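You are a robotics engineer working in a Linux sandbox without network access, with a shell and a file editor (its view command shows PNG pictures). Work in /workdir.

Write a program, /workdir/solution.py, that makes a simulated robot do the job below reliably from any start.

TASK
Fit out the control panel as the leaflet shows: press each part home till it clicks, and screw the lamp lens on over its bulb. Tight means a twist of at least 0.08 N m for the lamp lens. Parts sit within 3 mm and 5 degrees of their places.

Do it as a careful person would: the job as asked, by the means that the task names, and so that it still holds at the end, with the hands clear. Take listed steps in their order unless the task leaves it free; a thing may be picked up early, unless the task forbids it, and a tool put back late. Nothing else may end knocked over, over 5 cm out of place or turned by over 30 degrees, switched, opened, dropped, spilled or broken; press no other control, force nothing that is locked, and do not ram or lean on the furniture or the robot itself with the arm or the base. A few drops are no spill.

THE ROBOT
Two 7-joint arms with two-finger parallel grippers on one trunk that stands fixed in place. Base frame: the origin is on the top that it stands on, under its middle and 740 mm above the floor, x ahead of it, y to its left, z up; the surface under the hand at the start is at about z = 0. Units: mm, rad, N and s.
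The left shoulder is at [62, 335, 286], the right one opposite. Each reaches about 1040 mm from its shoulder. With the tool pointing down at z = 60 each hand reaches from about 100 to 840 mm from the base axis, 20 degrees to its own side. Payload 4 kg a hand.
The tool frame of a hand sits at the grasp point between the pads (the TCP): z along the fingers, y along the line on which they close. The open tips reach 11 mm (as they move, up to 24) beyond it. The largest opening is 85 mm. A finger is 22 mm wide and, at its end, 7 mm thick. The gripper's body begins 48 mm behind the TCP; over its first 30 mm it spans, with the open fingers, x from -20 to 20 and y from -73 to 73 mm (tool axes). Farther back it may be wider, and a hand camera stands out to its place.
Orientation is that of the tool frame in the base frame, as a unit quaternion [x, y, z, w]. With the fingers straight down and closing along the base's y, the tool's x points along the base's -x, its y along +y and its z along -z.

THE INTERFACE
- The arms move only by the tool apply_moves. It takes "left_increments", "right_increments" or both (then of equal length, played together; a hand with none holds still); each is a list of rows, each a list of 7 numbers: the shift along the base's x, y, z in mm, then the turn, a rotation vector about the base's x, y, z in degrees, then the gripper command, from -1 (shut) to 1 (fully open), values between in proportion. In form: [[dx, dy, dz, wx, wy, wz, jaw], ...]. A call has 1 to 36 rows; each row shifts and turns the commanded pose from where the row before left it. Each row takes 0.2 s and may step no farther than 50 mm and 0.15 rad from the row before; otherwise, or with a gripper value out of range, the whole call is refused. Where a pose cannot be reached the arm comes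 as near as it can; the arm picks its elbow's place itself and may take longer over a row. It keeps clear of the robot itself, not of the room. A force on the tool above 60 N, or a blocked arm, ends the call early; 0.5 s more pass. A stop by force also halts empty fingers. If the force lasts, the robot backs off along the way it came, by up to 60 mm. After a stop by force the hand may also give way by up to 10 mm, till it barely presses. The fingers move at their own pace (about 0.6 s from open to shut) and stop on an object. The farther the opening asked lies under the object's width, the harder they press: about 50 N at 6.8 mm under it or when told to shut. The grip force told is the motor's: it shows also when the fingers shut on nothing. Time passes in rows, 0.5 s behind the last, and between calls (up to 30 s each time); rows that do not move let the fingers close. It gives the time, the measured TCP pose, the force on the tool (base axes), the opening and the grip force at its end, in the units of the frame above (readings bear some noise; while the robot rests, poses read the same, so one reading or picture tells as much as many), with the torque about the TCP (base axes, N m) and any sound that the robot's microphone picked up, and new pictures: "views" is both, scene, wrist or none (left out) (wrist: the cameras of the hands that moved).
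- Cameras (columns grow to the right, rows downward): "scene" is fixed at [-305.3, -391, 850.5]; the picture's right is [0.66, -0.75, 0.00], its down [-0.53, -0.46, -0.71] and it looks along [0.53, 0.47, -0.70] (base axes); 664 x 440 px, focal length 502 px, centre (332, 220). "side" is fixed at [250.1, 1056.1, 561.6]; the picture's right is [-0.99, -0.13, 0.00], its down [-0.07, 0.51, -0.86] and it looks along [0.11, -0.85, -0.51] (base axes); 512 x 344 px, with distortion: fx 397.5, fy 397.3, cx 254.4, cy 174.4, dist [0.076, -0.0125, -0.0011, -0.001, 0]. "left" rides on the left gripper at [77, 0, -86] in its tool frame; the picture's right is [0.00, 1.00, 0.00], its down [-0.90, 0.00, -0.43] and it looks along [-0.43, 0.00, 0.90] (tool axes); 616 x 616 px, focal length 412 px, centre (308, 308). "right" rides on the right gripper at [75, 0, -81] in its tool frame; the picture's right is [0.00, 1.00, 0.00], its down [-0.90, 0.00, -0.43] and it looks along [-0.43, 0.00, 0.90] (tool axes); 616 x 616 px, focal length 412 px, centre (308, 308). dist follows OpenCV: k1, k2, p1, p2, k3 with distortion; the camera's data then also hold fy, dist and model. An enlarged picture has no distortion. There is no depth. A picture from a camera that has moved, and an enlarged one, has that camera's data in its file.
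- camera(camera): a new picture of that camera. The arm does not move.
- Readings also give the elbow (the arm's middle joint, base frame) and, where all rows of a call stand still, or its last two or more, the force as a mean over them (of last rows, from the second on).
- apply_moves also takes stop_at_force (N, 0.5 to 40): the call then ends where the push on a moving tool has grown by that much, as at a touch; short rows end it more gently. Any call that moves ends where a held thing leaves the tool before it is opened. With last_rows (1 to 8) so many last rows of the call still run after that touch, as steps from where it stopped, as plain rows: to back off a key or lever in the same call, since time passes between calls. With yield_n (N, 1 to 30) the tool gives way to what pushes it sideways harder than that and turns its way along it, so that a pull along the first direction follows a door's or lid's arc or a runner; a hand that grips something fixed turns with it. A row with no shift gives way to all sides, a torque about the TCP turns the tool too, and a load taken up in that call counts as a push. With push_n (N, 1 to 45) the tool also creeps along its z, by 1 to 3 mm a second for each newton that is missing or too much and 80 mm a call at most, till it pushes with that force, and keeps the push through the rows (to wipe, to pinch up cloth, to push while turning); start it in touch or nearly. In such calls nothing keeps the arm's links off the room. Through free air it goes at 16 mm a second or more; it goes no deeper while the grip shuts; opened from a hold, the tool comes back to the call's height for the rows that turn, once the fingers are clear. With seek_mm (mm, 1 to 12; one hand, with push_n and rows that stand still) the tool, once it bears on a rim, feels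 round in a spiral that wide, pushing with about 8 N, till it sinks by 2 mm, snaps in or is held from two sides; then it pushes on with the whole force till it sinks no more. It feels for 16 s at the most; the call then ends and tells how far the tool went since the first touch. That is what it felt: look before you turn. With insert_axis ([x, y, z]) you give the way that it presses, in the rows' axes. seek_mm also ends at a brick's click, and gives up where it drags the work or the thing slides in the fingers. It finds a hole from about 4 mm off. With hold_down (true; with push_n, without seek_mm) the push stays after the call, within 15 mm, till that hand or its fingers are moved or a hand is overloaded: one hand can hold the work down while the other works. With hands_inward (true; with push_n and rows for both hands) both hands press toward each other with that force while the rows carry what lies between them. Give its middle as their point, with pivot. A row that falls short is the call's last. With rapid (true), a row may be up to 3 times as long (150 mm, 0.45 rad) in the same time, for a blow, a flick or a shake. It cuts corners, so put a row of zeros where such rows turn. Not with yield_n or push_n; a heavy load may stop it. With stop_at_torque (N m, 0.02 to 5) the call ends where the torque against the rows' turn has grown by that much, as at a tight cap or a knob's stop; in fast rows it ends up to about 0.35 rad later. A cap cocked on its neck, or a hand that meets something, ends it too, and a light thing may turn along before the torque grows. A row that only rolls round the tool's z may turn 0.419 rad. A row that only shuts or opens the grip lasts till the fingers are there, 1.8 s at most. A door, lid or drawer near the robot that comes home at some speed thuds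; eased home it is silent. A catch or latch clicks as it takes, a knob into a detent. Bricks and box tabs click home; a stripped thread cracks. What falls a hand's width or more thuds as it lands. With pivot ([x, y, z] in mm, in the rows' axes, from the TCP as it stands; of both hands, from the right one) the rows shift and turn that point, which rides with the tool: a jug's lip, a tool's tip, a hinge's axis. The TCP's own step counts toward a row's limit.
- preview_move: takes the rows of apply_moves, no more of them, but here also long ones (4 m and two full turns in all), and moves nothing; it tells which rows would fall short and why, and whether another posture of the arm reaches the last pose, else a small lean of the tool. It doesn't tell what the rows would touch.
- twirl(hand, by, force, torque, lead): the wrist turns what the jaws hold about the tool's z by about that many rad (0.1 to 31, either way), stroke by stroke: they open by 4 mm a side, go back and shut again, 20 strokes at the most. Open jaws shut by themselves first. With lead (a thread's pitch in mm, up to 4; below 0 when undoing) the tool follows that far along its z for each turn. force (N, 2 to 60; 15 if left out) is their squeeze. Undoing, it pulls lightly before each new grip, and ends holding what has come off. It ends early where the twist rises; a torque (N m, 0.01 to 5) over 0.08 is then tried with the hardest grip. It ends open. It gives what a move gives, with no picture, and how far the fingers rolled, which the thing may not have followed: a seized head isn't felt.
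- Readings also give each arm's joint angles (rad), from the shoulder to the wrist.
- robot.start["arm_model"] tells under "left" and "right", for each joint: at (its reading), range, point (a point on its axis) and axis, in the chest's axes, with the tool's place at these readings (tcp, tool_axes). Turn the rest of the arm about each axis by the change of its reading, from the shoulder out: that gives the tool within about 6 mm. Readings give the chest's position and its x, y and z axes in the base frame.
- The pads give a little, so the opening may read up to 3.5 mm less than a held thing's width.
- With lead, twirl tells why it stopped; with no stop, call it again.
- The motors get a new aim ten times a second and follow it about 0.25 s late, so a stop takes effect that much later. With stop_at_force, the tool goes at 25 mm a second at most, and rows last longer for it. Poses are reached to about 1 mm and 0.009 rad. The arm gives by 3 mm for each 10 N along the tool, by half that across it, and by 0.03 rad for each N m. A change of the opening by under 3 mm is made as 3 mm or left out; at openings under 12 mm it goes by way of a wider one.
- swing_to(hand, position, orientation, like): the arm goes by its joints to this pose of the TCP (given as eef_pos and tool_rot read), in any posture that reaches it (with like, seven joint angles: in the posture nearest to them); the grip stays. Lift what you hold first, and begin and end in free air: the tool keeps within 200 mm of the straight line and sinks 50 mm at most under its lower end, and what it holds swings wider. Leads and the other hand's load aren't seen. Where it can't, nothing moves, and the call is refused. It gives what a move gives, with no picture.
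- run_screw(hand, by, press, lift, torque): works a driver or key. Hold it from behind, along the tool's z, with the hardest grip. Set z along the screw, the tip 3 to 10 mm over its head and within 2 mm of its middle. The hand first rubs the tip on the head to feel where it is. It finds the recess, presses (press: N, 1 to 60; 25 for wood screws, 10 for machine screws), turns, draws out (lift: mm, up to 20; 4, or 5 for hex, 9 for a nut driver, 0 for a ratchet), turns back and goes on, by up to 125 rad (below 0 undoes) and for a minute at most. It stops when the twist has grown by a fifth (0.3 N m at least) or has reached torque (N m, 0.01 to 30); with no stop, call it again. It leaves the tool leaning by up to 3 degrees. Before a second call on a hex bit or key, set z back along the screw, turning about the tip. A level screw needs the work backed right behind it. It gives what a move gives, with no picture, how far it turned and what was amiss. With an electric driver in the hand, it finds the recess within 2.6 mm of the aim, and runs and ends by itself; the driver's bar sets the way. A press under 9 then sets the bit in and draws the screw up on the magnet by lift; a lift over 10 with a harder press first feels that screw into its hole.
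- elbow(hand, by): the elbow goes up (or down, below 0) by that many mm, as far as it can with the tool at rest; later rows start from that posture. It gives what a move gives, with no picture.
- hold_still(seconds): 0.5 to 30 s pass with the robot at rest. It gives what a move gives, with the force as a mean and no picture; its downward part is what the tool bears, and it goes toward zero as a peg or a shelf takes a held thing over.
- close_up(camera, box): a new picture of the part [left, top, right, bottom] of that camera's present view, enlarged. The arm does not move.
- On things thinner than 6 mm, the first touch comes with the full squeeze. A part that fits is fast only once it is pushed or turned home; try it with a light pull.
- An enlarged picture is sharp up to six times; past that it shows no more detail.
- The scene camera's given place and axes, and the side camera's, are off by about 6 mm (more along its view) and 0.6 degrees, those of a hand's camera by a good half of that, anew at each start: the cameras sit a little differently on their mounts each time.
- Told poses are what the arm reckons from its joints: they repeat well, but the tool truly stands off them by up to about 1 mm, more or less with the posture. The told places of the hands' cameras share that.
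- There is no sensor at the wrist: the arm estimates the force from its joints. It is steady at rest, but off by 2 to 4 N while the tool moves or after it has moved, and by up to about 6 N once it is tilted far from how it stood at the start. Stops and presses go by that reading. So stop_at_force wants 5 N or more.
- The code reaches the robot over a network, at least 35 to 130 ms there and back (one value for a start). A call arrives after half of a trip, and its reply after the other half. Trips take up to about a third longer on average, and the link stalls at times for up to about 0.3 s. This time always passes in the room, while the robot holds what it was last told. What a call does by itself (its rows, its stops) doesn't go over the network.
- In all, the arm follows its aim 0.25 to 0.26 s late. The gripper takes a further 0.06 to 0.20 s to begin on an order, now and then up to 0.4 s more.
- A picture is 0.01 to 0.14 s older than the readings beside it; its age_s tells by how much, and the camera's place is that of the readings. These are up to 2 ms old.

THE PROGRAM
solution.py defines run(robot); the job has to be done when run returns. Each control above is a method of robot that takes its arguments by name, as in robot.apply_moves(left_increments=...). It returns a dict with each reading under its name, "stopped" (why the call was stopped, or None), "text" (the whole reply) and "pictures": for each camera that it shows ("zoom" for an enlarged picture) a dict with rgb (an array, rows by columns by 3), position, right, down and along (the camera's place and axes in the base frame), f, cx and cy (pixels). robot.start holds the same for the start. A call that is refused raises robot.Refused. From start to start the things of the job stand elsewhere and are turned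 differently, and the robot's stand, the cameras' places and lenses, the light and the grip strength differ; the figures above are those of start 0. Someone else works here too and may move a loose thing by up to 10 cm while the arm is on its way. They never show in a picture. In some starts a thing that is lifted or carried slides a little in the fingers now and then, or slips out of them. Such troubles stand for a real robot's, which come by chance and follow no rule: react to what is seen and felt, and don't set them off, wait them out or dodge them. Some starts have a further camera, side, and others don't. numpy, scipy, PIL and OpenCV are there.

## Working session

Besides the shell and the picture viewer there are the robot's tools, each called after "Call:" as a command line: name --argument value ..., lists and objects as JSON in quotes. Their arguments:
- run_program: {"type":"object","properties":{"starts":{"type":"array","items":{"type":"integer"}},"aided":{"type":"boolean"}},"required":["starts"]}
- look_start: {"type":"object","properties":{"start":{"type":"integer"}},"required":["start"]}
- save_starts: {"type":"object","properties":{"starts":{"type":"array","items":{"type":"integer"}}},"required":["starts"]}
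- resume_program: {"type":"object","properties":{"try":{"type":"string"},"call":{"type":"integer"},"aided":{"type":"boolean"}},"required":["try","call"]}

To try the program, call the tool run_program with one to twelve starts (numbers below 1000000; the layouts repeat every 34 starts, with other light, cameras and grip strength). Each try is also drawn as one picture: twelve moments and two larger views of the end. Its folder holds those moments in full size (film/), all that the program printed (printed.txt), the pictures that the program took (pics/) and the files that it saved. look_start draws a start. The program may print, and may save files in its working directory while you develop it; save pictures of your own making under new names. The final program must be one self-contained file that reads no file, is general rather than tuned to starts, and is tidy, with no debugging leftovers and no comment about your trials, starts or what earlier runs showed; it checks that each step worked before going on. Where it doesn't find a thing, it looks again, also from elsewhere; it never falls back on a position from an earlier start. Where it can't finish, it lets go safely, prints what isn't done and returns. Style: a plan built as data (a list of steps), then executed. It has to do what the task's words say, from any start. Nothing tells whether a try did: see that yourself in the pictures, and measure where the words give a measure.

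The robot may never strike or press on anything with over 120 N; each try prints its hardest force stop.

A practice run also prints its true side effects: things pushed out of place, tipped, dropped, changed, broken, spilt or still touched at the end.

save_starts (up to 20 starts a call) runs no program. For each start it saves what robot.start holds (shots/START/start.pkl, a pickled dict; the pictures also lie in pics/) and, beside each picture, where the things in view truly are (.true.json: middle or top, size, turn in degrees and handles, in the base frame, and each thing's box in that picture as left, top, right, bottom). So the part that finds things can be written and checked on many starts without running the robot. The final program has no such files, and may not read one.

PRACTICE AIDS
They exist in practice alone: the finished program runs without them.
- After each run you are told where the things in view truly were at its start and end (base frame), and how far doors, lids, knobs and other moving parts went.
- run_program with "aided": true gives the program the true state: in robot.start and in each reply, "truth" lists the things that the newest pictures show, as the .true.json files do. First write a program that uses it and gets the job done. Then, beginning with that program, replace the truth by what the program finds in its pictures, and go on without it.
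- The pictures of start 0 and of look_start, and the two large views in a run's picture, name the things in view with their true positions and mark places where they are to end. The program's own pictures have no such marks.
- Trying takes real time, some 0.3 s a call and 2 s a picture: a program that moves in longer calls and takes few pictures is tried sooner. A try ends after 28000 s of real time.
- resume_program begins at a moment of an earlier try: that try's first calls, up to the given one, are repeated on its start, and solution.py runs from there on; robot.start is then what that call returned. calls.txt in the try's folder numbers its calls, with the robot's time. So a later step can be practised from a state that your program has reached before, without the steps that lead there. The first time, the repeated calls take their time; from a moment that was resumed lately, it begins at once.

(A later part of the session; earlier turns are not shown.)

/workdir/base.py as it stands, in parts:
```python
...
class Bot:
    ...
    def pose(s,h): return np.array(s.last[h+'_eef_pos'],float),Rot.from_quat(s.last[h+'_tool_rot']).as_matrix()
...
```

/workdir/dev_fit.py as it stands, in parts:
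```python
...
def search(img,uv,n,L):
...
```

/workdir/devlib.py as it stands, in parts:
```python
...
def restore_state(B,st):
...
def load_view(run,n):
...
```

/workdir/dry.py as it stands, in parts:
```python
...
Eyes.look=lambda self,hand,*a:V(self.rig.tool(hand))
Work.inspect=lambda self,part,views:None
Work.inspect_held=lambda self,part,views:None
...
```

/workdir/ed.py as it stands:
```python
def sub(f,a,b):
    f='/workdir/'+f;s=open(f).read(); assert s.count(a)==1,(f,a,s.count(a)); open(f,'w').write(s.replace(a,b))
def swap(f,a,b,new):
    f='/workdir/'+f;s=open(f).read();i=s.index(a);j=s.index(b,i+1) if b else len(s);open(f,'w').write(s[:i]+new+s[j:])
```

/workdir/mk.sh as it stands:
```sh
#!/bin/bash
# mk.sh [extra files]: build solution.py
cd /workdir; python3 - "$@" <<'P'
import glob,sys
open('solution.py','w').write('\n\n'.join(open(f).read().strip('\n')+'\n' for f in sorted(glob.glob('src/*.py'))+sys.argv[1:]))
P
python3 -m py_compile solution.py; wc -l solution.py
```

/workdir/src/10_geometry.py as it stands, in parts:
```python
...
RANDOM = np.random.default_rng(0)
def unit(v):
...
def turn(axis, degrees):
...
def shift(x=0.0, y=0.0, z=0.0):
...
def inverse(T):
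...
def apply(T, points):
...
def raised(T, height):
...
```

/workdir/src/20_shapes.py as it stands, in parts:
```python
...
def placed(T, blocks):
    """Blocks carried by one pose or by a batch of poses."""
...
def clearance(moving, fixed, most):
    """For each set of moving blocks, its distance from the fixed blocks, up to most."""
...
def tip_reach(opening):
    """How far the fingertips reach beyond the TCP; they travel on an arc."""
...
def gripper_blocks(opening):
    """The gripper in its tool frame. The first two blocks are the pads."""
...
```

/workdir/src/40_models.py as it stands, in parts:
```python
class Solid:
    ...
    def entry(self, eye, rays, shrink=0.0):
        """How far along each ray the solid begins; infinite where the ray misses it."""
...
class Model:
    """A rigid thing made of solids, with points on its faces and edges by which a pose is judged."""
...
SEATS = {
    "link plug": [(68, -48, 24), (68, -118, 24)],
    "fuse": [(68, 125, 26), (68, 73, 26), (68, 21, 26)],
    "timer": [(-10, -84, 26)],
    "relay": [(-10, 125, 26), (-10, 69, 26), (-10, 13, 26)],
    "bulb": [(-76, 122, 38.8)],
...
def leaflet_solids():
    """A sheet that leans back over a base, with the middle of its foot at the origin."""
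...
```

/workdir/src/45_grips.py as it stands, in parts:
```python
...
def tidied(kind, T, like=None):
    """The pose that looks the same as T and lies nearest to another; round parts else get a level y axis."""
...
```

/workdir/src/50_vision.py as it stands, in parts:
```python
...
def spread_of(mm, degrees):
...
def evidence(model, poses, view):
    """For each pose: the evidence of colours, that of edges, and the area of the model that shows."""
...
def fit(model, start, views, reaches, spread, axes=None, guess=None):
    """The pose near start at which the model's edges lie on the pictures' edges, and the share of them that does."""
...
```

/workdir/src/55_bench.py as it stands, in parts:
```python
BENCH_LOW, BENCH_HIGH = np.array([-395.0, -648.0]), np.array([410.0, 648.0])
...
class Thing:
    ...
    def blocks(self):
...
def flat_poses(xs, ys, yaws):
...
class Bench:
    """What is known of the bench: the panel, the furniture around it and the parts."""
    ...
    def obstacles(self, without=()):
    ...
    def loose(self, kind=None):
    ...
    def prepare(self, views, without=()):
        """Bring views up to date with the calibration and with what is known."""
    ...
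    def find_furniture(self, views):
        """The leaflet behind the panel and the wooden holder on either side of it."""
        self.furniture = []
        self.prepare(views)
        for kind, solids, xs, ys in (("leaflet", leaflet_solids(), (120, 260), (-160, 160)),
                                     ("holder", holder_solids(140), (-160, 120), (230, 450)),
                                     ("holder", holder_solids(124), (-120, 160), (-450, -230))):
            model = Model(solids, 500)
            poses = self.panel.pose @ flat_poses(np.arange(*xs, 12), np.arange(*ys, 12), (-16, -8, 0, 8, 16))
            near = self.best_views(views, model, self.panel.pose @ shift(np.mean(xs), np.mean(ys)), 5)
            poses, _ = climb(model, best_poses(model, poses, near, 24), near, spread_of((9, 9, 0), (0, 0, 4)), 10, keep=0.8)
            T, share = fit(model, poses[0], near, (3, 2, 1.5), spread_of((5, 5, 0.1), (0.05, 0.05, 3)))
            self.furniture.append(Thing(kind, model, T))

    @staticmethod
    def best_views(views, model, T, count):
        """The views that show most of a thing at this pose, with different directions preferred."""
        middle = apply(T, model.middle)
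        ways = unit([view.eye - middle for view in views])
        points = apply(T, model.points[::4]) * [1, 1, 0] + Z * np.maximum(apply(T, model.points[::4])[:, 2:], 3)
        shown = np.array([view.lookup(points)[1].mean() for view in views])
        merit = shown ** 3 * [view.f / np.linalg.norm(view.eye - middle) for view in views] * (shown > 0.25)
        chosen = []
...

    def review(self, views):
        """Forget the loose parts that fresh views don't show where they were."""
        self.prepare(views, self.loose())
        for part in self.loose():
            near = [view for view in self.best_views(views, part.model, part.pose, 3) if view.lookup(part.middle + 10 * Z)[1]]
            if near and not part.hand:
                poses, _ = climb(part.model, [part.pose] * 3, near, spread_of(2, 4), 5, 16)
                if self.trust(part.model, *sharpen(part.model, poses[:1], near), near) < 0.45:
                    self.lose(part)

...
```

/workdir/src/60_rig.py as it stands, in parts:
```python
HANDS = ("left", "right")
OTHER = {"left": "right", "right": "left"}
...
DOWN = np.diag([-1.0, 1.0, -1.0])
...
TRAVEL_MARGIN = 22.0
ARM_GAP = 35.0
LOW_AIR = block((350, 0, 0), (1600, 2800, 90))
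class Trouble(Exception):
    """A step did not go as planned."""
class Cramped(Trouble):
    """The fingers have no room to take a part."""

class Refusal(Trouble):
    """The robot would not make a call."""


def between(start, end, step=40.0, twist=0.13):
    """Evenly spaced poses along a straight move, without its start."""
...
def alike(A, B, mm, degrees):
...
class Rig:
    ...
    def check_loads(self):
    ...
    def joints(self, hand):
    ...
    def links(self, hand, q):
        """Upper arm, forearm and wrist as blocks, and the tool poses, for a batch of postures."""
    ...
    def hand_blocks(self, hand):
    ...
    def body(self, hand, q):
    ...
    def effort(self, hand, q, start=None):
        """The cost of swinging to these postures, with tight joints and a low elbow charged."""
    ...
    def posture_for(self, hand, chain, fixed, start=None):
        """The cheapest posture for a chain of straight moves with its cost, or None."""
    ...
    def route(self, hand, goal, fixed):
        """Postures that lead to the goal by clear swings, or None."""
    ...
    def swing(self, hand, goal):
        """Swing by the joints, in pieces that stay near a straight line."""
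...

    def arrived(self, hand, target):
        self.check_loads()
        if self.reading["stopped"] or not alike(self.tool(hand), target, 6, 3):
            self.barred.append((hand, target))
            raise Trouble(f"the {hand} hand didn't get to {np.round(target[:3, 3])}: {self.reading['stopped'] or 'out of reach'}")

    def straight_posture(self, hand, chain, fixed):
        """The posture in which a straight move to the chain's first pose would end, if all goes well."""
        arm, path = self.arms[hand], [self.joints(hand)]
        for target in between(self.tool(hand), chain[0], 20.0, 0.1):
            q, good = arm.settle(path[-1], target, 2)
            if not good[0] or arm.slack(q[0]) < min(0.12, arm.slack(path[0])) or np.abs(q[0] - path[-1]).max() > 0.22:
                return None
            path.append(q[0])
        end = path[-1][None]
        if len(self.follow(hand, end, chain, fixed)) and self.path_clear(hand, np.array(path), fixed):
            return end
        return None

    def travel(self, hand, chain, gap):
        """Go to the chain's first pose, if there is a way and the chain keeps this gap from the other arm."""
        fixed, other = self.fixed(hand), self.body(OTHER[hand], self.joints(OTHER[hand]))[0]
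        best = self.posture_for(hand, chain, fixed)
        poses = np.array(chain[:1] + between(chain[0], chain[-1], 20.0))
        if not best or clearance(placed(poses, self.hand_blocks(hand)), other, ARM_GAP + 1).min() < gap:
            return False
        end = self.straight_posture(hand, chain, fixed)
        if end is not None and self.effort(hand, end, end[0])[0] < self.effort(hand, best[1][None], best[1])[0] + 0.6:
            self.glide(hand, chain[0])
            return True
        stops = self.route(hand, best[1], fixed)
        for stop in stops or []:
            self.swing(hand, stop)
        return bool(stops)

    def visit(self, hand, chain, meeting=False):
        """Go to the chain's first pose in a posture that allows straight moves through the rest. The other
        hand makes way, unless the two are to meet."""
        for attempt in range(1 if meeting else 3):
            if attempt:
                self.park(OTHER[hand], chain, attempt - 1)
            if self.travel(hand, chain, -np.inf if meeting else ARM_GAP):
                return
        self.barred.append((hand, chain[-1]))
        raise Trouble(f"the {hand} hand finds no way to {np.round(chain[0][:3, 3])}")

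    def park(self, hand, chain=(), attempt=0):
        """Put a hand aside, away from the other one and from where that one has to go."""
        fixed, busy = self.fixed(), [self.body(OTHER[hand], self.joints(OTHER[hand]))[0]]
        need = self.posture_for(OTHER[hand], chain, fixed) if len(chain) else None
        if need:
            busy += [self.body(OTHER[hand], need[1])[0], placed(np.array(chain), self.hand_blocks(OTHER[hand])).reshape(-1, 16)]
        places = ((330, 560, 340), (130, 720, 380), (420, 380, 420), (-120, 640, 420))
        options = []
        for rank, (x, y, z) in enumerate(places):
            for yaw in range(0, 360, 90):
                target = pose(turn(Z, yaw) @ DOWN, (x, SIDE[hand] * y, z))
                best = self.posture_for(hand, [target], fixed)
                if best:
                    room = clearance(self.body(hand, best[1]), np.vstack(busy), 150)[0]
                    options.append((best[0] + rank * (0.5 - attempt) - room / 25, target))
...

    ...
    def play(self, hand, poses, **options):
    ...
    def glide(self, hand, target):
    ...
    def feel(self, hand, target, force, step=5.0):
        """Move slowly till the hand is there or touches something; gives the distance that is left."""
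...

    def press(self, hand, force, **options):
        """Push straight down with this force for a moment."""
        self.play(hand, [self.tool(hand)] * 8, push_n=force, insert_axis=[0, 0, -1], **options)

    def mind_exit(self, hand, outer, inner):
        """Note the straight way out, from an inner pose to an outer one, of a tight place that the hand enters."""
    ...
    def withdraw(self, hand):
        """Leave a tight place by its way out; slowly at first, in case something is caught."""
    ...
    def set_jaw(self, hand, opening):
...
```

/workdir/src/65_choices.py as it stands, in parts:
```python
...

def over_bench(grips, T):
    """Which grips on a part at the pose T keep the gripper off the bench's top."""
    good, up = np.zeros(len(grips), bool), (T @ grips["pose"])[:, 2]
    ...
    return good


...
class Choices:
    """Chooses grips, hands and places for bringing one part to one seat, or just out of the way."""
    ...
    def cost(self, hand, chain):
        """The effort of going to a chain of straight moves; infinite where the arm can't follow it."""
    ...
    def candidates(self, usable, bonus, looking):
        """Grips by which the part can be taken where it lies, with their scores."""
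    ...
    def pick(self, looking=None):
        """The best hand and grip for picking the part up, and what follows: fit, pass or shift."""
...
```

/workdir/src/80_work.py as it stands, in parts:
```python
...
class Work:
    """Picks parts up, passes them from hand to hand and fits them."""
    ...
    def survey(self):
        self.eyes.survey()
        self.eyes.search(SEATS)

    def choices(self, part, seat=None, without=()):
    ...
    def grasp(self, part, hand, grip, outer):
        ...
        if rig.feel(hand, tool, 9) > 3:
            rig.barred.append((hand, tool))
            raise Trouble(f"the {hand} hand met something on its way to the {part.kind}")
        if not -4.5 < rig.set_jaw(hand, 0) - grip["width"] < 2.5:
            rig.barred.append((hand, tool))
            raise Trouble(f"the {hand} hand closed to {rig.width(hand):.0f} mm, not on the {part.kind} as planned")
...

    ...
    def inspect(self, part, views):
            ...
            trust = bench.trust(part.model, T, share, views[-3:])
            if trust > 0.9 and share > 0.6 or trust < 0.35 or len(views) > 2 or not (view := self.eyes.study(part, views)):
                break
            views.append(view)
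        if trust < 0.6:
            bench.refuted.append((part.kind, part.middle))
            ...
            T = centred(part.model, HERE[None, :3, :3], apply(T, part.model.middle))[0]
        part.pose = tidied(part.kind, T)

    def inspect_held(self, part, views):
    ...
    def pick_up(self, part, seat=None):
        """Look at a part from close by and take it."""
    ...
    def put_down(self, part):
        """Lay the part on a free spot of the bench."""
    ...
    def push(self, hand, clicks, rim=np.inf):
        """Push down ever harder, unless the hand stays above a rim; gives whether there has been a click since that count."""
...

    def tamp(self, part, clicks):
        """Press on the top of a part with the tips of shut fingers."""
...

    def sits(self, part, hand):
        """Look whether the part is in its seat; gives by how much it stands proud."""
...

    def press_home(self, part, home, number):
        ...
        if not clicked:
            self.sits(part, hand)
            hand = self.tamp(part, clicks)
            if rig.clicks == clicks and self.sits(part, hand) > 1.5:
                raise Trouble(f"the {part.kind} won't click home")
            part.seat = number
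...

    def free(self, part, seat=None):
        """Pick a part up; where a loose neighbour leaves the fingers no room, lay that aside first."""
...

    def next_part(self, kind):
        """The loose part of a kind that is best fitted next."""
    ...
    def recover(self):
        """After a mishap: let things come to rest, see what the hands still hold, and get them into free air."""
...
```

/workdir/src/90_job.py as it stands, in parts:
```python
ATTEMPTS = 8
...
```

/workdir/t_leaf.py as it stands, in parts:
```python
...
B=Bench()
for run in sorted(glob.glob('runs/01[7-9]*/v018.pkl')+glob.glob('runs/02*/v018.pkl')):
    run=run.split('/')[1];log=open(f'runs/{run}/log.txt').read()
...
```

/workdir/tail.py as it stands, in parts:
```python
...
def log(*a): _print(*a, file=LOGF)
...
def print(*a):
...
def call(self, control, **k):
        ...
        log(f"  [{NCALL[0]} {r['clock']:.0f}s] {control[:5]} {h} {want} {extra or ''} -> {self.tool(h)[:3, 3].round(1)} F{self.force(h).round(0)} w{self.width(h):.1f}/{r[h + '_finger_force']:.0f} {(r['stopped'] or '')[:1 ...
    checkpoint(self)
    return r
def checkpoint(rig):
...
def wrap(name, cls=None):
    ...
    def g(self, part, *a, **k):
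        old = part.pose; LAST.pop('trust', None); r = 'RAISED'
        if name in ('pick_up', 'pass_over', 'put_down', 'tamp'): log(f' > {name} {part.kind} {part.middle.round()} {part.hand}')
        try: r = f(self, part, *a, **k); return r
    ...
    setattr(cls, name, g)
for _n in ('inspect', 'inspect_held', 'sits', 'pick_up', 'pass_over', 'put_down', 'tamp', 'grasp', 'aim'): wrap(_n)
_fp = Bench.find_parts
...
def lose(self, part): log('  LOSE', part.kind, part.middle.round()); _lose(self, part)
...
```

```bash
cd /workdir && cat > t_leaf2.py <<'P'
exec(open('/workdir/devlib.py').read())
B=Bench()
for run in ['017_start5','017_start0','017_start1','016_start22']:
    vs=[load_view(run,k) for k in range(1,19)]
    restore_state(B,load_view(run,19).d['state']);B.parts=[];old=B.furniture[0].pose;B.furniture=[];B.prepare(vs)
    model=Model(leaflet_solids(),500)
    t=min([t for v in vs for t in v.d['truth'] if 'leaflet' in t['name']],key=lambda t:abs(t['centre'][1]-old[1,3]))
    Tt=pose(turn(Z,t['yaw']+90),np.array(t['centre'])*[1,1,0])@shift(-96,0,0)
    near=B.best_views(vs,model,B.panel.pose@shift(190,0),5)
    print(run,t['size'],(inverse(Tt)@old)[:3,3],[v.number for v in near])
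    for ax,name in ((X,'x'),(Y,'y')):
        P=np.array([Tt@shift(*ax*d) for d in range(-20,41,5)])
        e=sum(evidence(model,P,v) for v in near)
        print(name,(e[0]/1000).round(1),(e[1]/1000).round(1))
P
python3 t_leaf2.py
```

```text
017_start5 [420.0, 193.0, 265.0] [12.16 15.04 -0.18] [14, 9]
x [ 46.2  71.6  81.3 102.6 115.5 113.1 116.8 109.3 110.6 108.2 103.3 100.7  97.5] [-1.7 -1.6 -1.6 -1.4  1.6 -1.6 -2.1 -1.  -0.4 -0.6 -1.3 -1.1 -0.9]
y [ 98.6 110.5 119.6 112.4 115.5 113.2 114.6 117.7 114.7  94.3  98.1  99.8  90.3] [0.8 0.8 1.2 1.  1.6 1.2 0.9 0.7 1.  0.8 0.9 0.9 0.9]
017_start0 [420.0, 193.0, 265.0] [ 3.31 -5.45 -0.17] [9, 14, 13, 18]
x [103.7 137.9 151.3 188.2 217.8 213.2 212.  196.3 183.8 173.7 166.8 166.9 165.4] [-2.8 -2.6 -3.  -1.2  3.  -1.  -1.4 -1.2 -1.5 -1.7 -1.4 -1.1 -1. ]
y [186.3 204.4 210.5 207.2 217.8 208.3 200.9 189.6 169.7 163.8 171.3 154.8 145.6] [0.  0.  0.7 1.4 3.  0.7 0.1 0.  0.2 0.2 0.2 0.2 0.1]
017_start1 [420.0, 193.0, 265.0] [ 0.74  1.31 -0.4 ] [14, 9, 2, 18]
x [109.4 148.2 185.2 206.8 234.7 226.7 202.7 203.4 186.3 191.7 179.4 177.8 170.6] [-2.7 -3.2 -2.8 -0.1  1.8 -2.1 -3.2 -2.8 -2.5 -1.8 -1.7 -1.4 -1.6]
y [209.2 223.5 224.6 230.6 234.7 221.4 211.4 212.4 205.5 184.7 176.8 169.9 173.6] [-0.1 -0.3  0.2  0.2  1.8  1.3  0.5  0.2  0.1  0.2  0.2  0.1  0.3]
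016_start22 [420.0, 193.0, 265.0] [ 8.01  0.16 -0.28] [9, 14, 13, 2]
x [ 52.8 102.7 124.  142.7 152.9 154.5 159.1 138.3 132.1 129.  126.2 118.7 118.2] [-1.  -0.9 -1.   0.7  2.2 -1.2 -0.6 -0.7 -0.6 -0.7 -1.1 -0.5 -0.5]
y [121.4 141.8 143.5 139.6 152.9 148.3 137.6 127.8 122.7 111.  110.2 114.  108.7] [-0.2 -0.   0.1  0.7  2.2 -0.   0.5  0.1  0.4  0.2  0.3  0.3  0.1]
```

```bash
cd /workdir && python3 - <<'P'
from ed import *
swap('src/55_bench.py','            T, share = fit(model, poses[0], near, (3, 2, 1.5)','    @staticmethod','''            poses = poses[0] @ flat_poses(np.arange(-27, 28, 3), np.arange(-27, 28, 3), np.arange(-4.5, 5, 1.5))
            colours, edges, _ = sum(evidence(model, poses, view) for view in views[-12:])
            T, _ = fit(model, poses[np.argmax(edges + colours / 30)], views[-12:], (3, 2, 1.5), spread_of((5, 5, 0.1), (0.05, 0.05, 3)))
            self.furniture.append(Thing(kind, model, T))

''')
P
sed -i 's/runs\/01\[7-9\]\*/runs\/01[6-9]*/' t_leaf.py; python3 t_leaf.py | head -6; echo "RANDOM=np.random.default_rng(5)" > /tmp/h.py; python3 t_leaf.py /tmp/h.py | head -6
```

```text
016_start0 ['[ 0. -1.] 0.2', '[ 1. -1.] -0.1', '[ 0. -1.] -0.1'] 3s
016_start22 ['[-1. -0.] -0.2', '[ 0. -0.] -0.0', '[-0.  0.] -0.0'] 3s
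017_start0 ['[ 0. -1.] 0.2', '[ 1. -1.] -0.1', '[ 0. -1.] -0.1'] 3s
017_start1 ['[-1.  1.] -0.4', '[ 0. -1.] 0.0', '[-0. -0.] 0.1'] 3s
017_start22 ['[-1. -0.] -0.2', '[ 0. -0.] -0.0', '[0. 0.] -0.0'] 3s
017_start5 ['[-0. -1.] -0.3', '[ 1. -0.] -0.1', '[ 0. -1.] -0.1'] 4s
016_start0 ['[ 0. -1.] 0.2', '[ 1. -1.] -0.1', '[ 0. -1.] -0.1'] 3s
016_start22 ['[-1. -0.] -0.2', '[ 0. -0.] -0.0', '[-0.  0.] -0.0'] 3s
017_start0 ['[ 0. -1.] 0.2', '[ 1. -1.] -0.1', '[ 0. -1.] -0.1'] 4s
017_start1 ['[-1.  1.] -0.4', '[ 0. -1.] 0.0', '[-0. -0.] 0.1'] 4s
017_start22 ['[-1. -0.] -0.2', '[ 0. -0.] -0.0', '[0. 0.] -0.0'] 3s
017_start5 ['[-0. -1.] -0.3', '[ 1. -0.] -0.1', '[ 0. -1.] -0.1'] 4s
```

```bash
cd /workdir; cat src/20_shapes.py | sed -n '/^def gripper_blocks/,$p'; sed -n 95,99p runs/017_start0/log.txt | cut -c1-200; grep -n " left " runs/017_start0/log.txt | sed -n '1,200p' | awk -F: '$1<103' | tail -2 | cut -c1-200; python3 - <<'P'
import re,glob
import numpy as np
R={}
for f in glob.glob('/workdir/runs/017*/log.txt'):
    for l in open(f):
        m=re.match(r'  (inspect|inspect_held) (.*?) v\[(.*?)\] trust (\S+) share (\S+).*TRUTH off \[(.*?)\]',l)
        if m:
            off=np.linalg.norm([float(x) for x in m.group(6).split()])
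            R.setdefault((m.group(1),m.group(2)),[]).append((float(m.group(5)),float(m.group(4)),round(off,1)))
for k in sorted(R):
    good=[r for r in R[k] if r[2]<6]
    print(k,len(R[k]),'lowest share',sorted(good)[:2],'lowest trust',min(r[1] for r in good),'worst off',sorted(r[2] for r in good)[-2:])
P
```

```text
def gripper_blocks(opening):
    """The gripper in its tool frame. The first two blocks are the pads."""
    face, tip = opening / 2, tip_reach(opening)
    swing = math.atan2(37.0, 44.0) - math.asin((face - 5.7) / 57.5)
    knuckle = np.array([30.6, -83.5]) + turn(Z, math.degrees(swing))[:2, :2] @ [31.5, -6.1]
    inner, outer = (face + 7.5, tip - 44.5), (face + 25.5, tip - 51.0)
    links = [((face + 9.5, tip - 24), inner, 16, 10), (inner, outer, 16, 14), (outer, knuckle, 28, 13),
             (knuckle, (30.6, -83.5), 22, 14), (inner, (13.2, -77.5), 39, 12)]
    blocks = [block((0, s * (face + 3.75), tip - 18.75), (22, 7.5, 37.5)) for s in (-1, 1)]
    for s, (start, end, width, thickness) in itertools.product((-1, 1), links):
        start, end = np.array([0, s * start[0], start[1]]), np.array([0, s * end[0], end[1]])
        size = (width, thickness, np.linalg.norm(end - start) + thickness)
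        blocks.append(block((start + end) / 2, size, 4.5, frame(end - start, np.cross(end - start, X))))
    return np.array(blocks + [block((0, 0, -85), (62, 78, 44), 8), block((0, 0, -130), (84, 84, 80), 24),
                              block((-36, 0, -117), (30, 40, 48), 2), block((66, 0, -102), (48, 40, 44), 4),
                              block((54, 0, -162), (46, 98, 40), 10)])


OPEN = 85.0
TRUNK = np.array([rod((0, 0, -40), (0, 0, 45), 50), block((-16, 0, 97), (166, 58, 26), 5),
                  rod((-3, 0, 100), (-80, 0, 1000), 22)])
  [106 209s] apply right d[0. 0. 0.] n1 jaw24  -> [387.8 131.8  53.4] F[0. 0. 0.] w23.6/0  
  [107 210s] apply right d[ 0.  0. 15.] n3 jaw24 {'stop_at_force': 25} -> [388.2 132.4  65.1] F[ 0. -0. -2.] w23.6/0  
  [108 212s] apply right d[-0.4 -0.6 55.8] n2 jaw24  -> [387.6 130.9 121.3] F[ 1. -1. -1.] w23.6/0  
===== press in link plug 2 of 2 cpu 34 call 108
 > pick_up link plug [215. 385.   7.] None
84:  [96 193s] apply left d[ 0.1 10.6 10.6] n3 jaw47 {'stop_at_force': 25} -> [399.5 310.9 125.6] F[-2.  2.  0.] w46.8/0  
85:  [97 194s] apply left d[ 0.8 38.  38.8] n2 jaw47  -> [401.  348.8 164.4] F[-0.  1. -0.] w46.8/0  
('inspect', 'black button') 4 lowest share [(0.92, 1.14, np.float64(1.1)), (0.94, 1.11, np.float64(1.2))] lowest trust 1.11 worst off [np.float64(1.1), np.float64(1.2)]
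('inspect', 'bulb') 23 lowest share [(0.87, 0.66, np.float64(1.1)), (0.88, 0.67, np.float64(0.9))] lowest trust 0.65 worst off [np.float64(1.6), np.float64(2.0)]
('inspect', 'fuse') 12 lowest share [(0.68, 1.01, np.float64(0.8)), (0.75, 1.3, np.float64(0.7))] lowest trust 1.01 worst off [np.float64(1.4), np.float64(1.8)]
('inspect', 'green button') 4 lowest share [(0.97, 1.45, np.float64(1.4)), (0.97, 1.46, np.float64(1.5))] lowest trust 1.45 worst off [np.float64(1.5), np.float64(1.7)]
('inspect', 'lens') 4 lowest share [(0.95, 1.4, np.float64(1.0)), (0.96, 1.4, np.float64(1.5))] lowest trust 1.4 worst off [np.float64(1.1), np.float64(1.5)]
('inspect', 'link plug') 11 lowest share [(0.77, 1.25, np.float64(5.2)), (0.77, 1.31, np.float64(1.3))] lowest trust 1.25 worst off [np.float64(4.8), np.float64(5.2)]
('inspect', 'red button') 8 lowest share [(0.89, 1.36, np.float64(3.6)), (0.9, 1.26, np.float64(0.8))] lowest trust 1.26 worst off [np.float64(3.6), np.float64(3.6)]
('inspect', 'relay') 16 lowest share [(0.82, 1.18, np.float64(0.5)), (0.86, 1.16, np.float64(0.5))] lowest trust 1.13 worst off [np.float64(1.8), np.float64(4.5)]
('inspect', 'timer') 4 lowest share [(0.85, 1.2, np.float64(1.1)), (0.88, 1.16, np.float64(1.3))] lowest trust 1.16 worst off [np.float64(1.3), np.float64(2.1)]
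('inspect_held', 'black button') 4 lowest share [(0.8, 1.03, np.float64(1.3)), (0.84, 1.11, np.float64(0.5))] lowest trust 1.03 worst off [np.float64(1.1), np.float64(1.3)]
('inspect_held', 'bulb') 4 lowest share [(0.65, 0.85, np.float64(2.2)), (0.76, 0.92, np.float64(0.7))] lowest trust 0.85 worst off [np.float64(1.8), np.float64(2.2)]
('inspect_held', 'fuse') 24 lowest share [(0.67, 0.96, np.float64(0.5)), (0.69, 0.98, np.float64(0.6))] lowest trust 0.96 worst off [np.float64(1.2), np.float64(1.3)]
('inspect_held', 'green button') 4 lowest share [(0.76, 1.05, np.float64(1.1)), (0.86, 1.13, np.float64(1.0))] lowest trust 1.05 worst off [np.float64(1.1), np.float64(1.1)]
('inspect_held', 'lens') 8 lowest share [(0.83, 0.99, np.float64(1.6)), (0.86, 0.99, np.float64(1.0))] lowest trust 0.99 worst off [np.float64(1.3), np.float64(1.6)]
('inspect_held', 'link plug') 14 lowest share [(0.74, 0.99, np.float64(1.0)), (0.74, 1.0, np.float64(0.9))] lowest trust 0.99 worst off [np.float64(1.1), np.float64(1.2)]
('inspect_held', 'red button') 12 lowest share [(0.61, 0.88, np.float64(3.2)), (0.64, 0.89, np.float64(3.3))] lowest trust 0.88 worst off [np.float64(4.2), np.float64(4.3)]
('inspect_held', 'relay') 22 lowest share [(0.73, 0.83, np.float64(1.3)), (0.74, 0.84, np.float64(1.0))] lowest trust 0.82 worst off [np.float64(1.6), np.float64(1.8)]
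('inspect_held', 'timer') 8 lowest share [(0.76, 1.1, np.float64(0.7)), (0.78, 1.11, np.float64(0.6))] lowest trust 1.04 worst off [np.float64(1.0), np.float64(1.4)]
```

```bash
cd /workdir && python3 - <<'P'
import re,glob
import numpy as np
for f in glob.glob('/workdir/runs/017*/log.txt'):
    L=open(f).read().split('\n')
    for i,l in enumerate(L):
        m=re.match(r'  (inspect) (link plug|relay) v\[(.*?)\] trust (\S+) share (\S+).*TRUTH off \[(.*?)\]',l)
        if m and np.linalg.norm([float(x) for x in m.group(6).split()])>3: print(f[14:26],l[:150]);print('    ',[x[:120] for x in L[i+1:i+12] if 'grasp' in x or '!!!' in x or 'inspect' in x])
P
sed -n 58,80p runs/017_start22/log.txt | cut -c1-200
```

```text
017_start22/   inspect link plug v[24] trust 0.00 share 0.00 moved [ -3.3 -13.8 -31.2] turned 144.4 TRUTH off [-26.1 -72.8   0.3] tilt 88/90 RAISED
     ["!!! press in link plug 2 of 2: the link plug isn't where it was"]
017_start5/l   inspect link plug v[25] trust 1.25 share 0.77 moved [-0.6  2.   4.6] turned 7.1 TRUTH off [0.6 1.7 4.9] tilt 91/90 
     ['  grasp link plug left w38 merit 0.72 fits False slant 7 RAISED', '!!! press in link plug 2 of 2: the left hand closed to 0 mm, not on the link plug as planned']
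017_start5/l   inspect link plug v[26] trust -1.03 share 0.01 moved [-10.4  -7.5   6.4] turned 103.3 TRUTH off [ 21.6 -44.3   4.9] tilt 91/90 RAISED
     ["!!! press in link plug 2 of 2: the link plug isn't where it was"]
017_start5/l   inspect link plug v[30] trust 1.26 share 0.78 moved [0.8 2.  4.9] turned 4.4 TRUTH off [0.4 2.  4.3] tilt 90/90 
     ['  grasp link plug left w38 merit 0.72 fits False slant 4 None']
017_start5/l   inspect relay v[52] trust 1.30 share 0.86 moved [ 0.4 -1.3 -2.5] turned 10.6 TRUTH off [ 0.8 -1.8 -4. ] tilt 95/103 
     ['  grasp relay right w28 merit 0.52 fits False slant 20 None']
  [72 154s] swing left   -> [157.2 471.1  91.4] F[-0.  1.  0.] w58.4/0  
  view 19 left [157. 427.   7.]
  inspect link plug v[19] trust 1.39 share 0.94 moved [-0.2  0.3  0.6] turned 4.4 TRUTH off [-0.1  0.2  0.3] tilt 88/90 
  [75 156s] apply left d[1.  8.1 0.5] n1 jaw58  -> [157.4 479.4  92.5] F[-1. -0.  0.] w58.4/0  
  [76 157s] apply left d[0. 0. 0.] n1 jaw54  -> [157.8 479.7  92.6] F[-2. -0.  0.] w54.4/0  
  [77 161s] apply left d[ -0.6 -40.4 -65.3] n16 jaw54 {'stop_at_force': 9} -> [158.  439.1  27.1] F[-1.  1.  0.] w54.4/0  
  [78 162s] apply left d[0. 0. 0.] n1 jaw0  -> [158.  439.1  27.1] F[-1.  1.  0.] w0.0/34  
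  grasp link plug left w38 merit 0.42 fits False slant 32 RAISED
!!! press in link plug 1 of 2: the left hand closed to 0 mm, not on the link plug as planned
  [80 166s] apply left d[ 0.2  7.9 12.8] n3 jaw0 {'stop_at_force': 25} -> [158.2 447.6  39.5] F[0. 0. 0.] w0.0/34  
  [81 167s] apply left d[ 0.9 31.8 52.5] n2 jaw0  -> [159.  478.9  92.7] F[ 0. -1. -0.] w0.0/35  
 > pick_up link plug [171. 262.   7.] None
  [82 168s] apply right d[0. 0. 0.] n1 jaw58  -> [ 301.  -303.3  384.3] F[ 1. -0. -0.] w58.4/0  
  [83 172s] apply right d[-106.7  567.7 -290.1] n17 jaw58  -> [194.4 263.9  93.3] F[-2. -1.  0.] w58.4/0  
  view 20 right [171. 262.   7.]
  inspect link plug v[20] trust 1.44 share 0.91 moved [-0.1  0.1 -1.4] turned 2.3 TRUTH off [-0.6  0.5 -1.2] tilt 94/90 
  [86 175s] apply right d[-5.8  1.2 -0.5] n1 jaw58  -> [187.6 265.7  94.4] F[-0. -1.  0.] w57.9/0  
  [87 176s] apply right d[0. 0. 0.] n1 jaw54  -> [187.8 265.7  94.2] F[-0. -1.  0.] w54.4/0  
  [88 179s] apply right d[-22.6  -4.  -66.9] n15 jaw54 {'stop_at_force': 9} -> [165.  261.5  25.6] F[-1. -1.  2.] w54.1/0  
  [89 180s] apply right d[0. 0. 0.] n1 jaw0  -> [165.3 261.4  26.2] F[-1. -1.  2.] w38.1/58  
  grasp link plug right w38 merit 0.32 fits False slant 19 None
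  [90 182s] apply right d[ 4.7  0.8 14.2] n3 jaw0 {'stop_at_force': 25} -> [169.8 262.4  40.4] F[-2. -2. -1.] w38.1/58  
  [91 182s] apply right d[17.9  2.6 53.1] n2 jaw0  -> [188.3 264.6  94. ] F[-1. -1.  1.] w38.1/58  
```

```bash
cd /workdir && python3 - <<'P'
from ed import *
f='src/60_rig.py'
sub(f,'''class Refusal(Trouble):''','''class Shortfall(Trouble):
    """An arm stopped short of its aim without touching anything."""


class Refusal(Trouble):''')
sub(f,'ARM_GAP = 35.0','ARM_GAP = 45.0')
swap(f,'    def arrived(','    def straight_posture','''    def arrived(self, hand, target):
        self.check_loads()
        if self.reading["stopped"] or not alike(self.tool(hand), target, 6, 3):
            self.barred.append((hand, target))
            trouble = Trouble if self.reading["stopped"] else Shortfall
            raise trouble(f"the {hand} hand didn't get to {np.round(target[:3, 3])}: {self.reading['stopped'] or 'out of reach'}")

''')
swap(f,'    def travel(','    def park(','''    def travel(self, hand, chain, gap):
        """Go to the chain's first pose, if there is a way and the arm keeps this gap from the other one there."""
        fixed, other = self.fixed(hand), self.body(OTHER[hand], self.joints(OTHER[hand]))[0]
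        best = self.posture_for(hand, chain, fixed)
        poses = np.array(chain[:1] + between(chain[0], chain[-1], 20.0))
        if not best or clearance(placed(poses, self.hand_blocks(hand)), other, ARM_GAP + 1).min() < gap:
            return False
        end = self.straight_posture(hand, chain, fixed)
        straight = end is not None and self.effort(hand, end, end[0])[0] < self.effort(hand, best[1][None], best[1])[0] + 0.6
        if clearance(self.links(hand, end if straight else best[1])[0], other, ARM_GAP + 1)[0] < gap:
            return False
        if straight:
            self.glide(hand, chain[0])
            return True
        stops = self.route(hand, best[1], fixed)
        for stop in stops or []:
            self.swing(hand, stop)
        return bool(stops)

    def visit(self, hand, chain, meeting=False):
        """Go to the chain's first pose in a posture that allows straight moves through the rest. The other
        hand makes way, unless the two are to meet."""
        for attempt in range(1 if meeting else 3):
            try:
                if attempt:
                    self.park(OTHER[hand], chain, attempt - 1)
                if self.travel(hand, chain, -np.inf if meeting else ARM_GAP):
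                    return
            except Shortfall:
                self.barred.pop()
        self.barred.append((hand, chain[-1]))
        raise Trouble(f"the {hand} hand finds no way to {np.round(chain[0][:3, 3])}")

''')
sub(f,'''    def press(self, hand, force, **options):
        """Push straight down with this force for a moment."""
        self.play(hand, [self.tool(hand)] * 8, push_n=force''','''    def press(self, hand, force, way=(0, 0, 0), **options):
        """Push straight down with this force for a moment, at rest or along a way."""
        poses = [shift(*np.multiply(way, share)) @ self.tool(hand) for share in np.linspace(0, 1, 8 + int(np.linalg.norm(way) / 3))]
        self.play(hand, poses, push_n=force''')
f='src/55_bench.py'
sub(f,'''    def review(self''','''    def settled(self, part, T, eye):
        """Views leave the distance in doubt: the pose slid along the line of sight onto the bench, if it lies there."""
        way, lowest = unit(eye - apply(T, part.model.middle)), apply(T, part.model.corners)[:, 2].min()
        down = shift(*-way * lowest / max(way[2], 0.5)) @ T
        free = lowest < 0 or clearance(placed(down, part.model.blocks[:1]), self.obstacles([part]), 1)[0] > -1
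        return down if abs(lowest) < 8 and free else T

    def review(self''')
f='src/65_choices.py'
sub(f,'''def over_bench(''','''def fingertips(point, slant, yaw=0):
    """The tool's pose at which the lowest edge of its shut fingers lies at a point."""
    R = turn(Z, yaw) @ turn(Y, slant) @ DOWN
    return pose(R, point - R @ [-10 * np.sign(R[2, 0].round(3)), 0, tip_reach(0)])


def over_bench(''')
open('/workdir/'+f,'a').write('''
    def touching(self, point, way):
        """The hand and the tool's pose for pressing on a point with shut fingers and moving along a way; or None."""
        for slant in (0, 20, 40):
            options = []
            for hand, yaw in itertools.product(HANDS, range(0, 360, 30)):
                tool = fingertips(point, slant, yaw)
                chain = [raised(tool, 70), tool, shift(*way) @ tool]
                path = np.array(between(*chain[:2], 10.0) + between(*chain[1:], 10.0))
                if (room := clearance(placed(path, gripper_blocks(0)), self.obstacles, 8).min()) > 1.5:
                    options.append((self.cost(hand, chain) - room / 3, hand, tool))
            if options and np.isfinite(min(option[0] for option in options)):
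                return min(options, key=lambda option: option[0])[1:]
        return None

    def dragging(self):
        """The hand, the tool's pose and the way for dragging the part by its top to where it can be taken; or None."""
        part, ways = self.part, []
        eye, down = apply(inverse(part.pose), part.middle + 100 * Z), -part.pose[2:3, :3]
        top = part.middle + Z * (100 - min(solid.entry(eye, down)[0] for solid in part.model.solids))
        for length, angle in itertools.product((12, 24, 45, 70), range(0, 360, 30)):
            way = length * turn(Z, angle) @ X
            path = np.array([shift(*way * share) @ raised(part.pose, 2) for share in np.linspace(0, 1, 9)])
            room = clearance(placed(path, part.model.blocks), self.obstacles, 40)
            end = apply(inverse(self.bench.panel.pose), part.middle + way)[:2]
            if room.min() > min(room[0], 0) - 1 and (end > BENCH_LOW + 50).all() and (end < BENCH_HIGH - 50).all():
                moved = Thing(part.kind, part.model, shift(*way) @ part.pose)
                choices = Choices(self.rig, self.bench, moved, self.seat, [part])
                grips = choices.candidates(True, 0, None)
                ways.append((len(grips) ** 0.5 + room[-1] / 10 - length / 25 + RANDOM.normal(0, 0.3), way, choices))
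        for _, way, choices in sorted(ways, key=lambda option: -option[0])[:12]:
            if (touch := self.touching(top, way)) and choices.pick():
                return *touch, way
        return None
''')
f='src/80_work.py'
sub(f,'''        self.eyes.survey()
        self.eyes.search(SEATS)
''','''        if not self.bench.furniture:
            self.eyes.survey()
            self.eyes.search(SEATS)
''')
sub(f,'''            rig.barred.append((hand, tool))
            raise Trouble(f"the {hand} hand closed''','''            rig.barred.append((hand, tool))
            if not part.hand:
                self.bench.lose(part)
            raise Trouble(f"the {hand} hand closed''')
sub(f,'if trust > 0.9 and share > 0.6 or trust < 0.35','if trust > 0.9 and share > 0.7 or trust < 0.35')
sub(f,'        if trust < 0.6:','        if trust < 0.5 or share < 0.53:')
sub(f,'        part.pose = tidied(part.kind, T)\n','        part.pose = tidied(part.kind, bench.settled(part, T, views[-1].eye))\n')
swap(f,'    def tamp(','    def sits(','''    def touch(self, hand, chain):
        """Set shut fingertips on something from above."""
        rig = self.rig
        rig.visit(hand, chain)
        rig.set_jaw(hand, 0)
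        rig.mind_exit(hand, *chain[:2])
        rig.feel(hand, raised(chain[1], 16), 10)
        rig.feel(hand, raised(chain[1], -4), 6, 2)

    def tamp(self, part, clicks):
        """Press on the top of a part with shut fingertips till it clicks."""
        rig, touch = self.rig, self.choices(part).touching(apply(part.pose, Z * part.model.high[2]), 0 * Z)
        if touch:
            hand, tool = touch
            self.touch(hand, [raised(tool, 70), tool])
            if not self.push(hand, clicks):
                rig.play(hand, between(rig.tool(hand), raised(rig.tool(hand), -16), 2))
            rig.withdraw(hand)

    def drag(self, part, hand, tool, way):
        """Draw a part along with fingertips that press lightly on its top."""
        self.touch(hand, [raised(tool, 70), tool, shift(*way) @ tool])
        self.rig.press(hand, 8, way)
        part.pose = shift(*0.8 * way) @ part.pose
        self.rig.withdraw(hand)

''')
sub(f,'''            self.sits(part, hand)
            hand = self.tamp(part, clicks)
            if rig.clicks == clicks and self.sits(part, hand) > 1.5:
''','''            self.tamp(part, clicks)
            if rig.clicks == clicks:
''')
swap(f,'    def free(','    def next_part','''    def make_room(self, part, seat):
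        """Lay aside a loose neighbour that leaves the fingers no room at a part, or else drag the part away."""
        for other in self.bench.loose():
            near = other is not part and np.linalg.norm(other.middle - part.middle) < 110
            if near and self.choices(part, seat, [other]).pick() and self.choices(other).pick():
                self.pick_up(other)
                return self.put_down(other)
        if dragging := self.choices(part, seat).dragging():
            return self.drag(part, *dragging)
        raise Cramped(f"no room can be made at the {part.kind}")

    def free(self, part, seat=None):
        """Pick a part up, making room at it where there is none."""
        for _ in range(2):
            try:
                return self.pick_up(part, seat)
            except Cramped:
                self.make_room(part, seat)
        return self.pick_up(part, seat)

''')
open('/workdir/src/90_job.py','w').write('''ATTEMPTS, ROUNDS = 8, 2
Step = collections.namedtuple("Step", "name action arguments needs")


def plan():
    """The job as a list of steps, in the leaflet's order; each names the steps that it can't do without."""
    steps = [Step("survey the bench", Work.survey, (), ())]
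    for kind, seats in SEATS.items():
        for number in range(len(seats)):
            name = f"{kind} {number + 1} of {len(seats)}" if len(seats) > 1 else f"the {kind}"
            if kind == "lens":
                steps.append(Step(f"screw on {name}", Work.fit_part, (kind, number, Work.screw_home), (steps[0].name, "press in the bulb")))
            else:
                steps.append(Step(f"press in {name}", Work.fit_part, (kind, number, Work.press_home), (steps[0].name,)))
    return steps + [Step("take the hands clear", Work.retire, (), ())]


def carry_out(work, step):
    """Try a step till it works; gives None then, and otherwise the last reason why it didn't."""
    reason = None
    work.rig.barred.clear()
    for _ in range(ATTEMPTS):
        try:
            if reason:
                work.recover()
            step.action(work, *step.arguments)
            return None
        except Trouble as trouble:
            reason = str(trouble)
            print(f"{step.name}: {reason}")
    with contextlib.suppress(Trouble):
        work.recover()
    return reason


def run(robot):
    """Work through the plan; if anything stays undone, go through it again. Steps that are done do nothing."""
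    work, undone = Work(robot), {}
    for _ in range(ROUNDS):
        undone = {}
        for step in plan():
            lacking = [name for name in step.needs if name in undone]
            if reason := f"it needs the step '{lacking[0]}'" if lacking else carry_out(work, step):
                undone[step.name] = reason
        if not undone:
            break
    print("Not done: " + "; ".join(f"{name} ({reason})" for name, reason in undone.items()) if undone else "The panel is fitted out.")
''')
f='tail.py'
sub(f,"('pick_up', 'pass_over', 'put_down', 'tamp'): log","('pick_up', 'pass_over', 'put_down', 'tamp', 'drag', 'make_room'): log")
sub(f,"'grasp', 'aim'): wrap","'grasp', 'aim', 'drag', 'make_room'): wrap")
sub(f,"    checkpoint(self)\n    return r","    if any('out of reach' in a for a in r): log('   JOINTS', self.joints('left'), self.joints('right'))\n    checkpoint(self)\n    return r")
P
grep -n "def raised\|def backed\|def shift" -A2 src/10_geometry.py; time python3 dry.py 1 runs/017_start1/ck/200.pkl; grep -n '!!!\| > drag\|make_room' -A1 dry/1/log.txt | cut -c1-200 | head -20
```

```text
33:def shift(x=0.0, y=0.0, z=0.0):
34-    return pose(None, (x, y, z))
35-
--
74:def raised(T, height):
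75-    return shift(z=height) @ T
76-
--
78:def backed(T, distance):
79-    return T @ shift(z=-distance)
80-
Not done: press in the bulb (no room can be made at the bulb); screw on the lens (it needs the step 'press in the bulb') | troubles 16 calls 754
1 sim 1301 calls 754 cpu 285
6: > make_room bulb [ 324. -260.   15.] None
7: > drag bulb [ 324. -260.   15.] None
8-  [3 6s] apply right d[ -25.6 -301.3  186.6] n13 jaw85  -> [ 330. -560.  340.] F[0. 0. 0.] w85.2/0  [('heard', None)]
--
349: > make_room bulb [539. 120.   5.] None
350:!!! press in the bulb: no room can be made at the bulb
351- > pick_up bulb [539. 120.   5.] None
--
354: > make_room bulb [539. 120.   5.] None
355:!!! press in the bulb: no room can be made at the bulb
356- > pick_up bulb [539. 120.   5.] None
--
359: > make_room bulb [539. 120.   5.] None
360:!!! press in the bulb: no room can be made at the bulb
361- > pick_up bulb [539. 120.   5.] None
--
364: > make_room bulb [539. 120.   5.] None
365:!!! press in the bulb: no room can be made at the bulb
366- > pick_up bulb [539. 120.   5.] None
--
real	3m4.655s
user	4m41.200s
sys	0m4.263s
```

```bash
cd /workdir && sed -i 's/^Work.inspect=lambda self,part,views:None/def _insp(self,part,views): part.pose=self.bench.settled(part,part.pose,part.middle+200*Z)\nWork.inspect=_insp/' dry.py && time python3 dry.py 1 runs/017_start1/ck/200.pkl; grep -n '!!!' dry/1/log.txt | cut -c1-200 | head; ./mk.sh tail.py; cat > rep.py <<'P'
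"""rep.py RUNPREFIX: troubles per try"""
import sys,glob,re,itertools
for f in sorted(glob.glob(f'/workdir/runs/{sys.argv[1]}*/log.txt')):
    L=open(f).read().split('\n');print('--',f.split('/')[3],'views',sum(l.startswith('  view') for l in L),[l for l in L if l.startswith('=====')][-1].split('cpu')[-1],
      'pass',sum(' > pass' in l for l in L),'put',sum(' > put' in l for l in L),'drag',sum(' > drag' in l for l in L),'tamp',sum(' > tamp' in l for l in L),'heard',{k:sum(k in l for l in L) for k in ('thud',"'pop")if any(k in l for l in L)})
    T=[(i+1,l[4:150]) for i,l in enumerate(L) if l.startswith('!!!') and 'fitted out' not in l]
    for k,g in itertools.groupby(T,key=lambda t:t[1]):
        g=list(g);print('   ',g[0][0],f'x{len(g)}' if len(g)>1 else '',k)
    for i,l in enumerate(L):
        if 'out of reach, app' in l: print('   ',i+1,'SHORT',l[l.index('(row'):][:90] if '(row' in l else l[-90:])
        if 'passed its limit' in l: print('   ',i+1,'FORCE',l[:170])
P
```

```text
The panel is fitted out. | troubles 0 calls 412
1 sim 734 calls 412 cpu 35
483:!!! The panel is fitted out.
2451 solution.py
real	0m32.622s
user	0m35.193s
sys	0m0.215s
```

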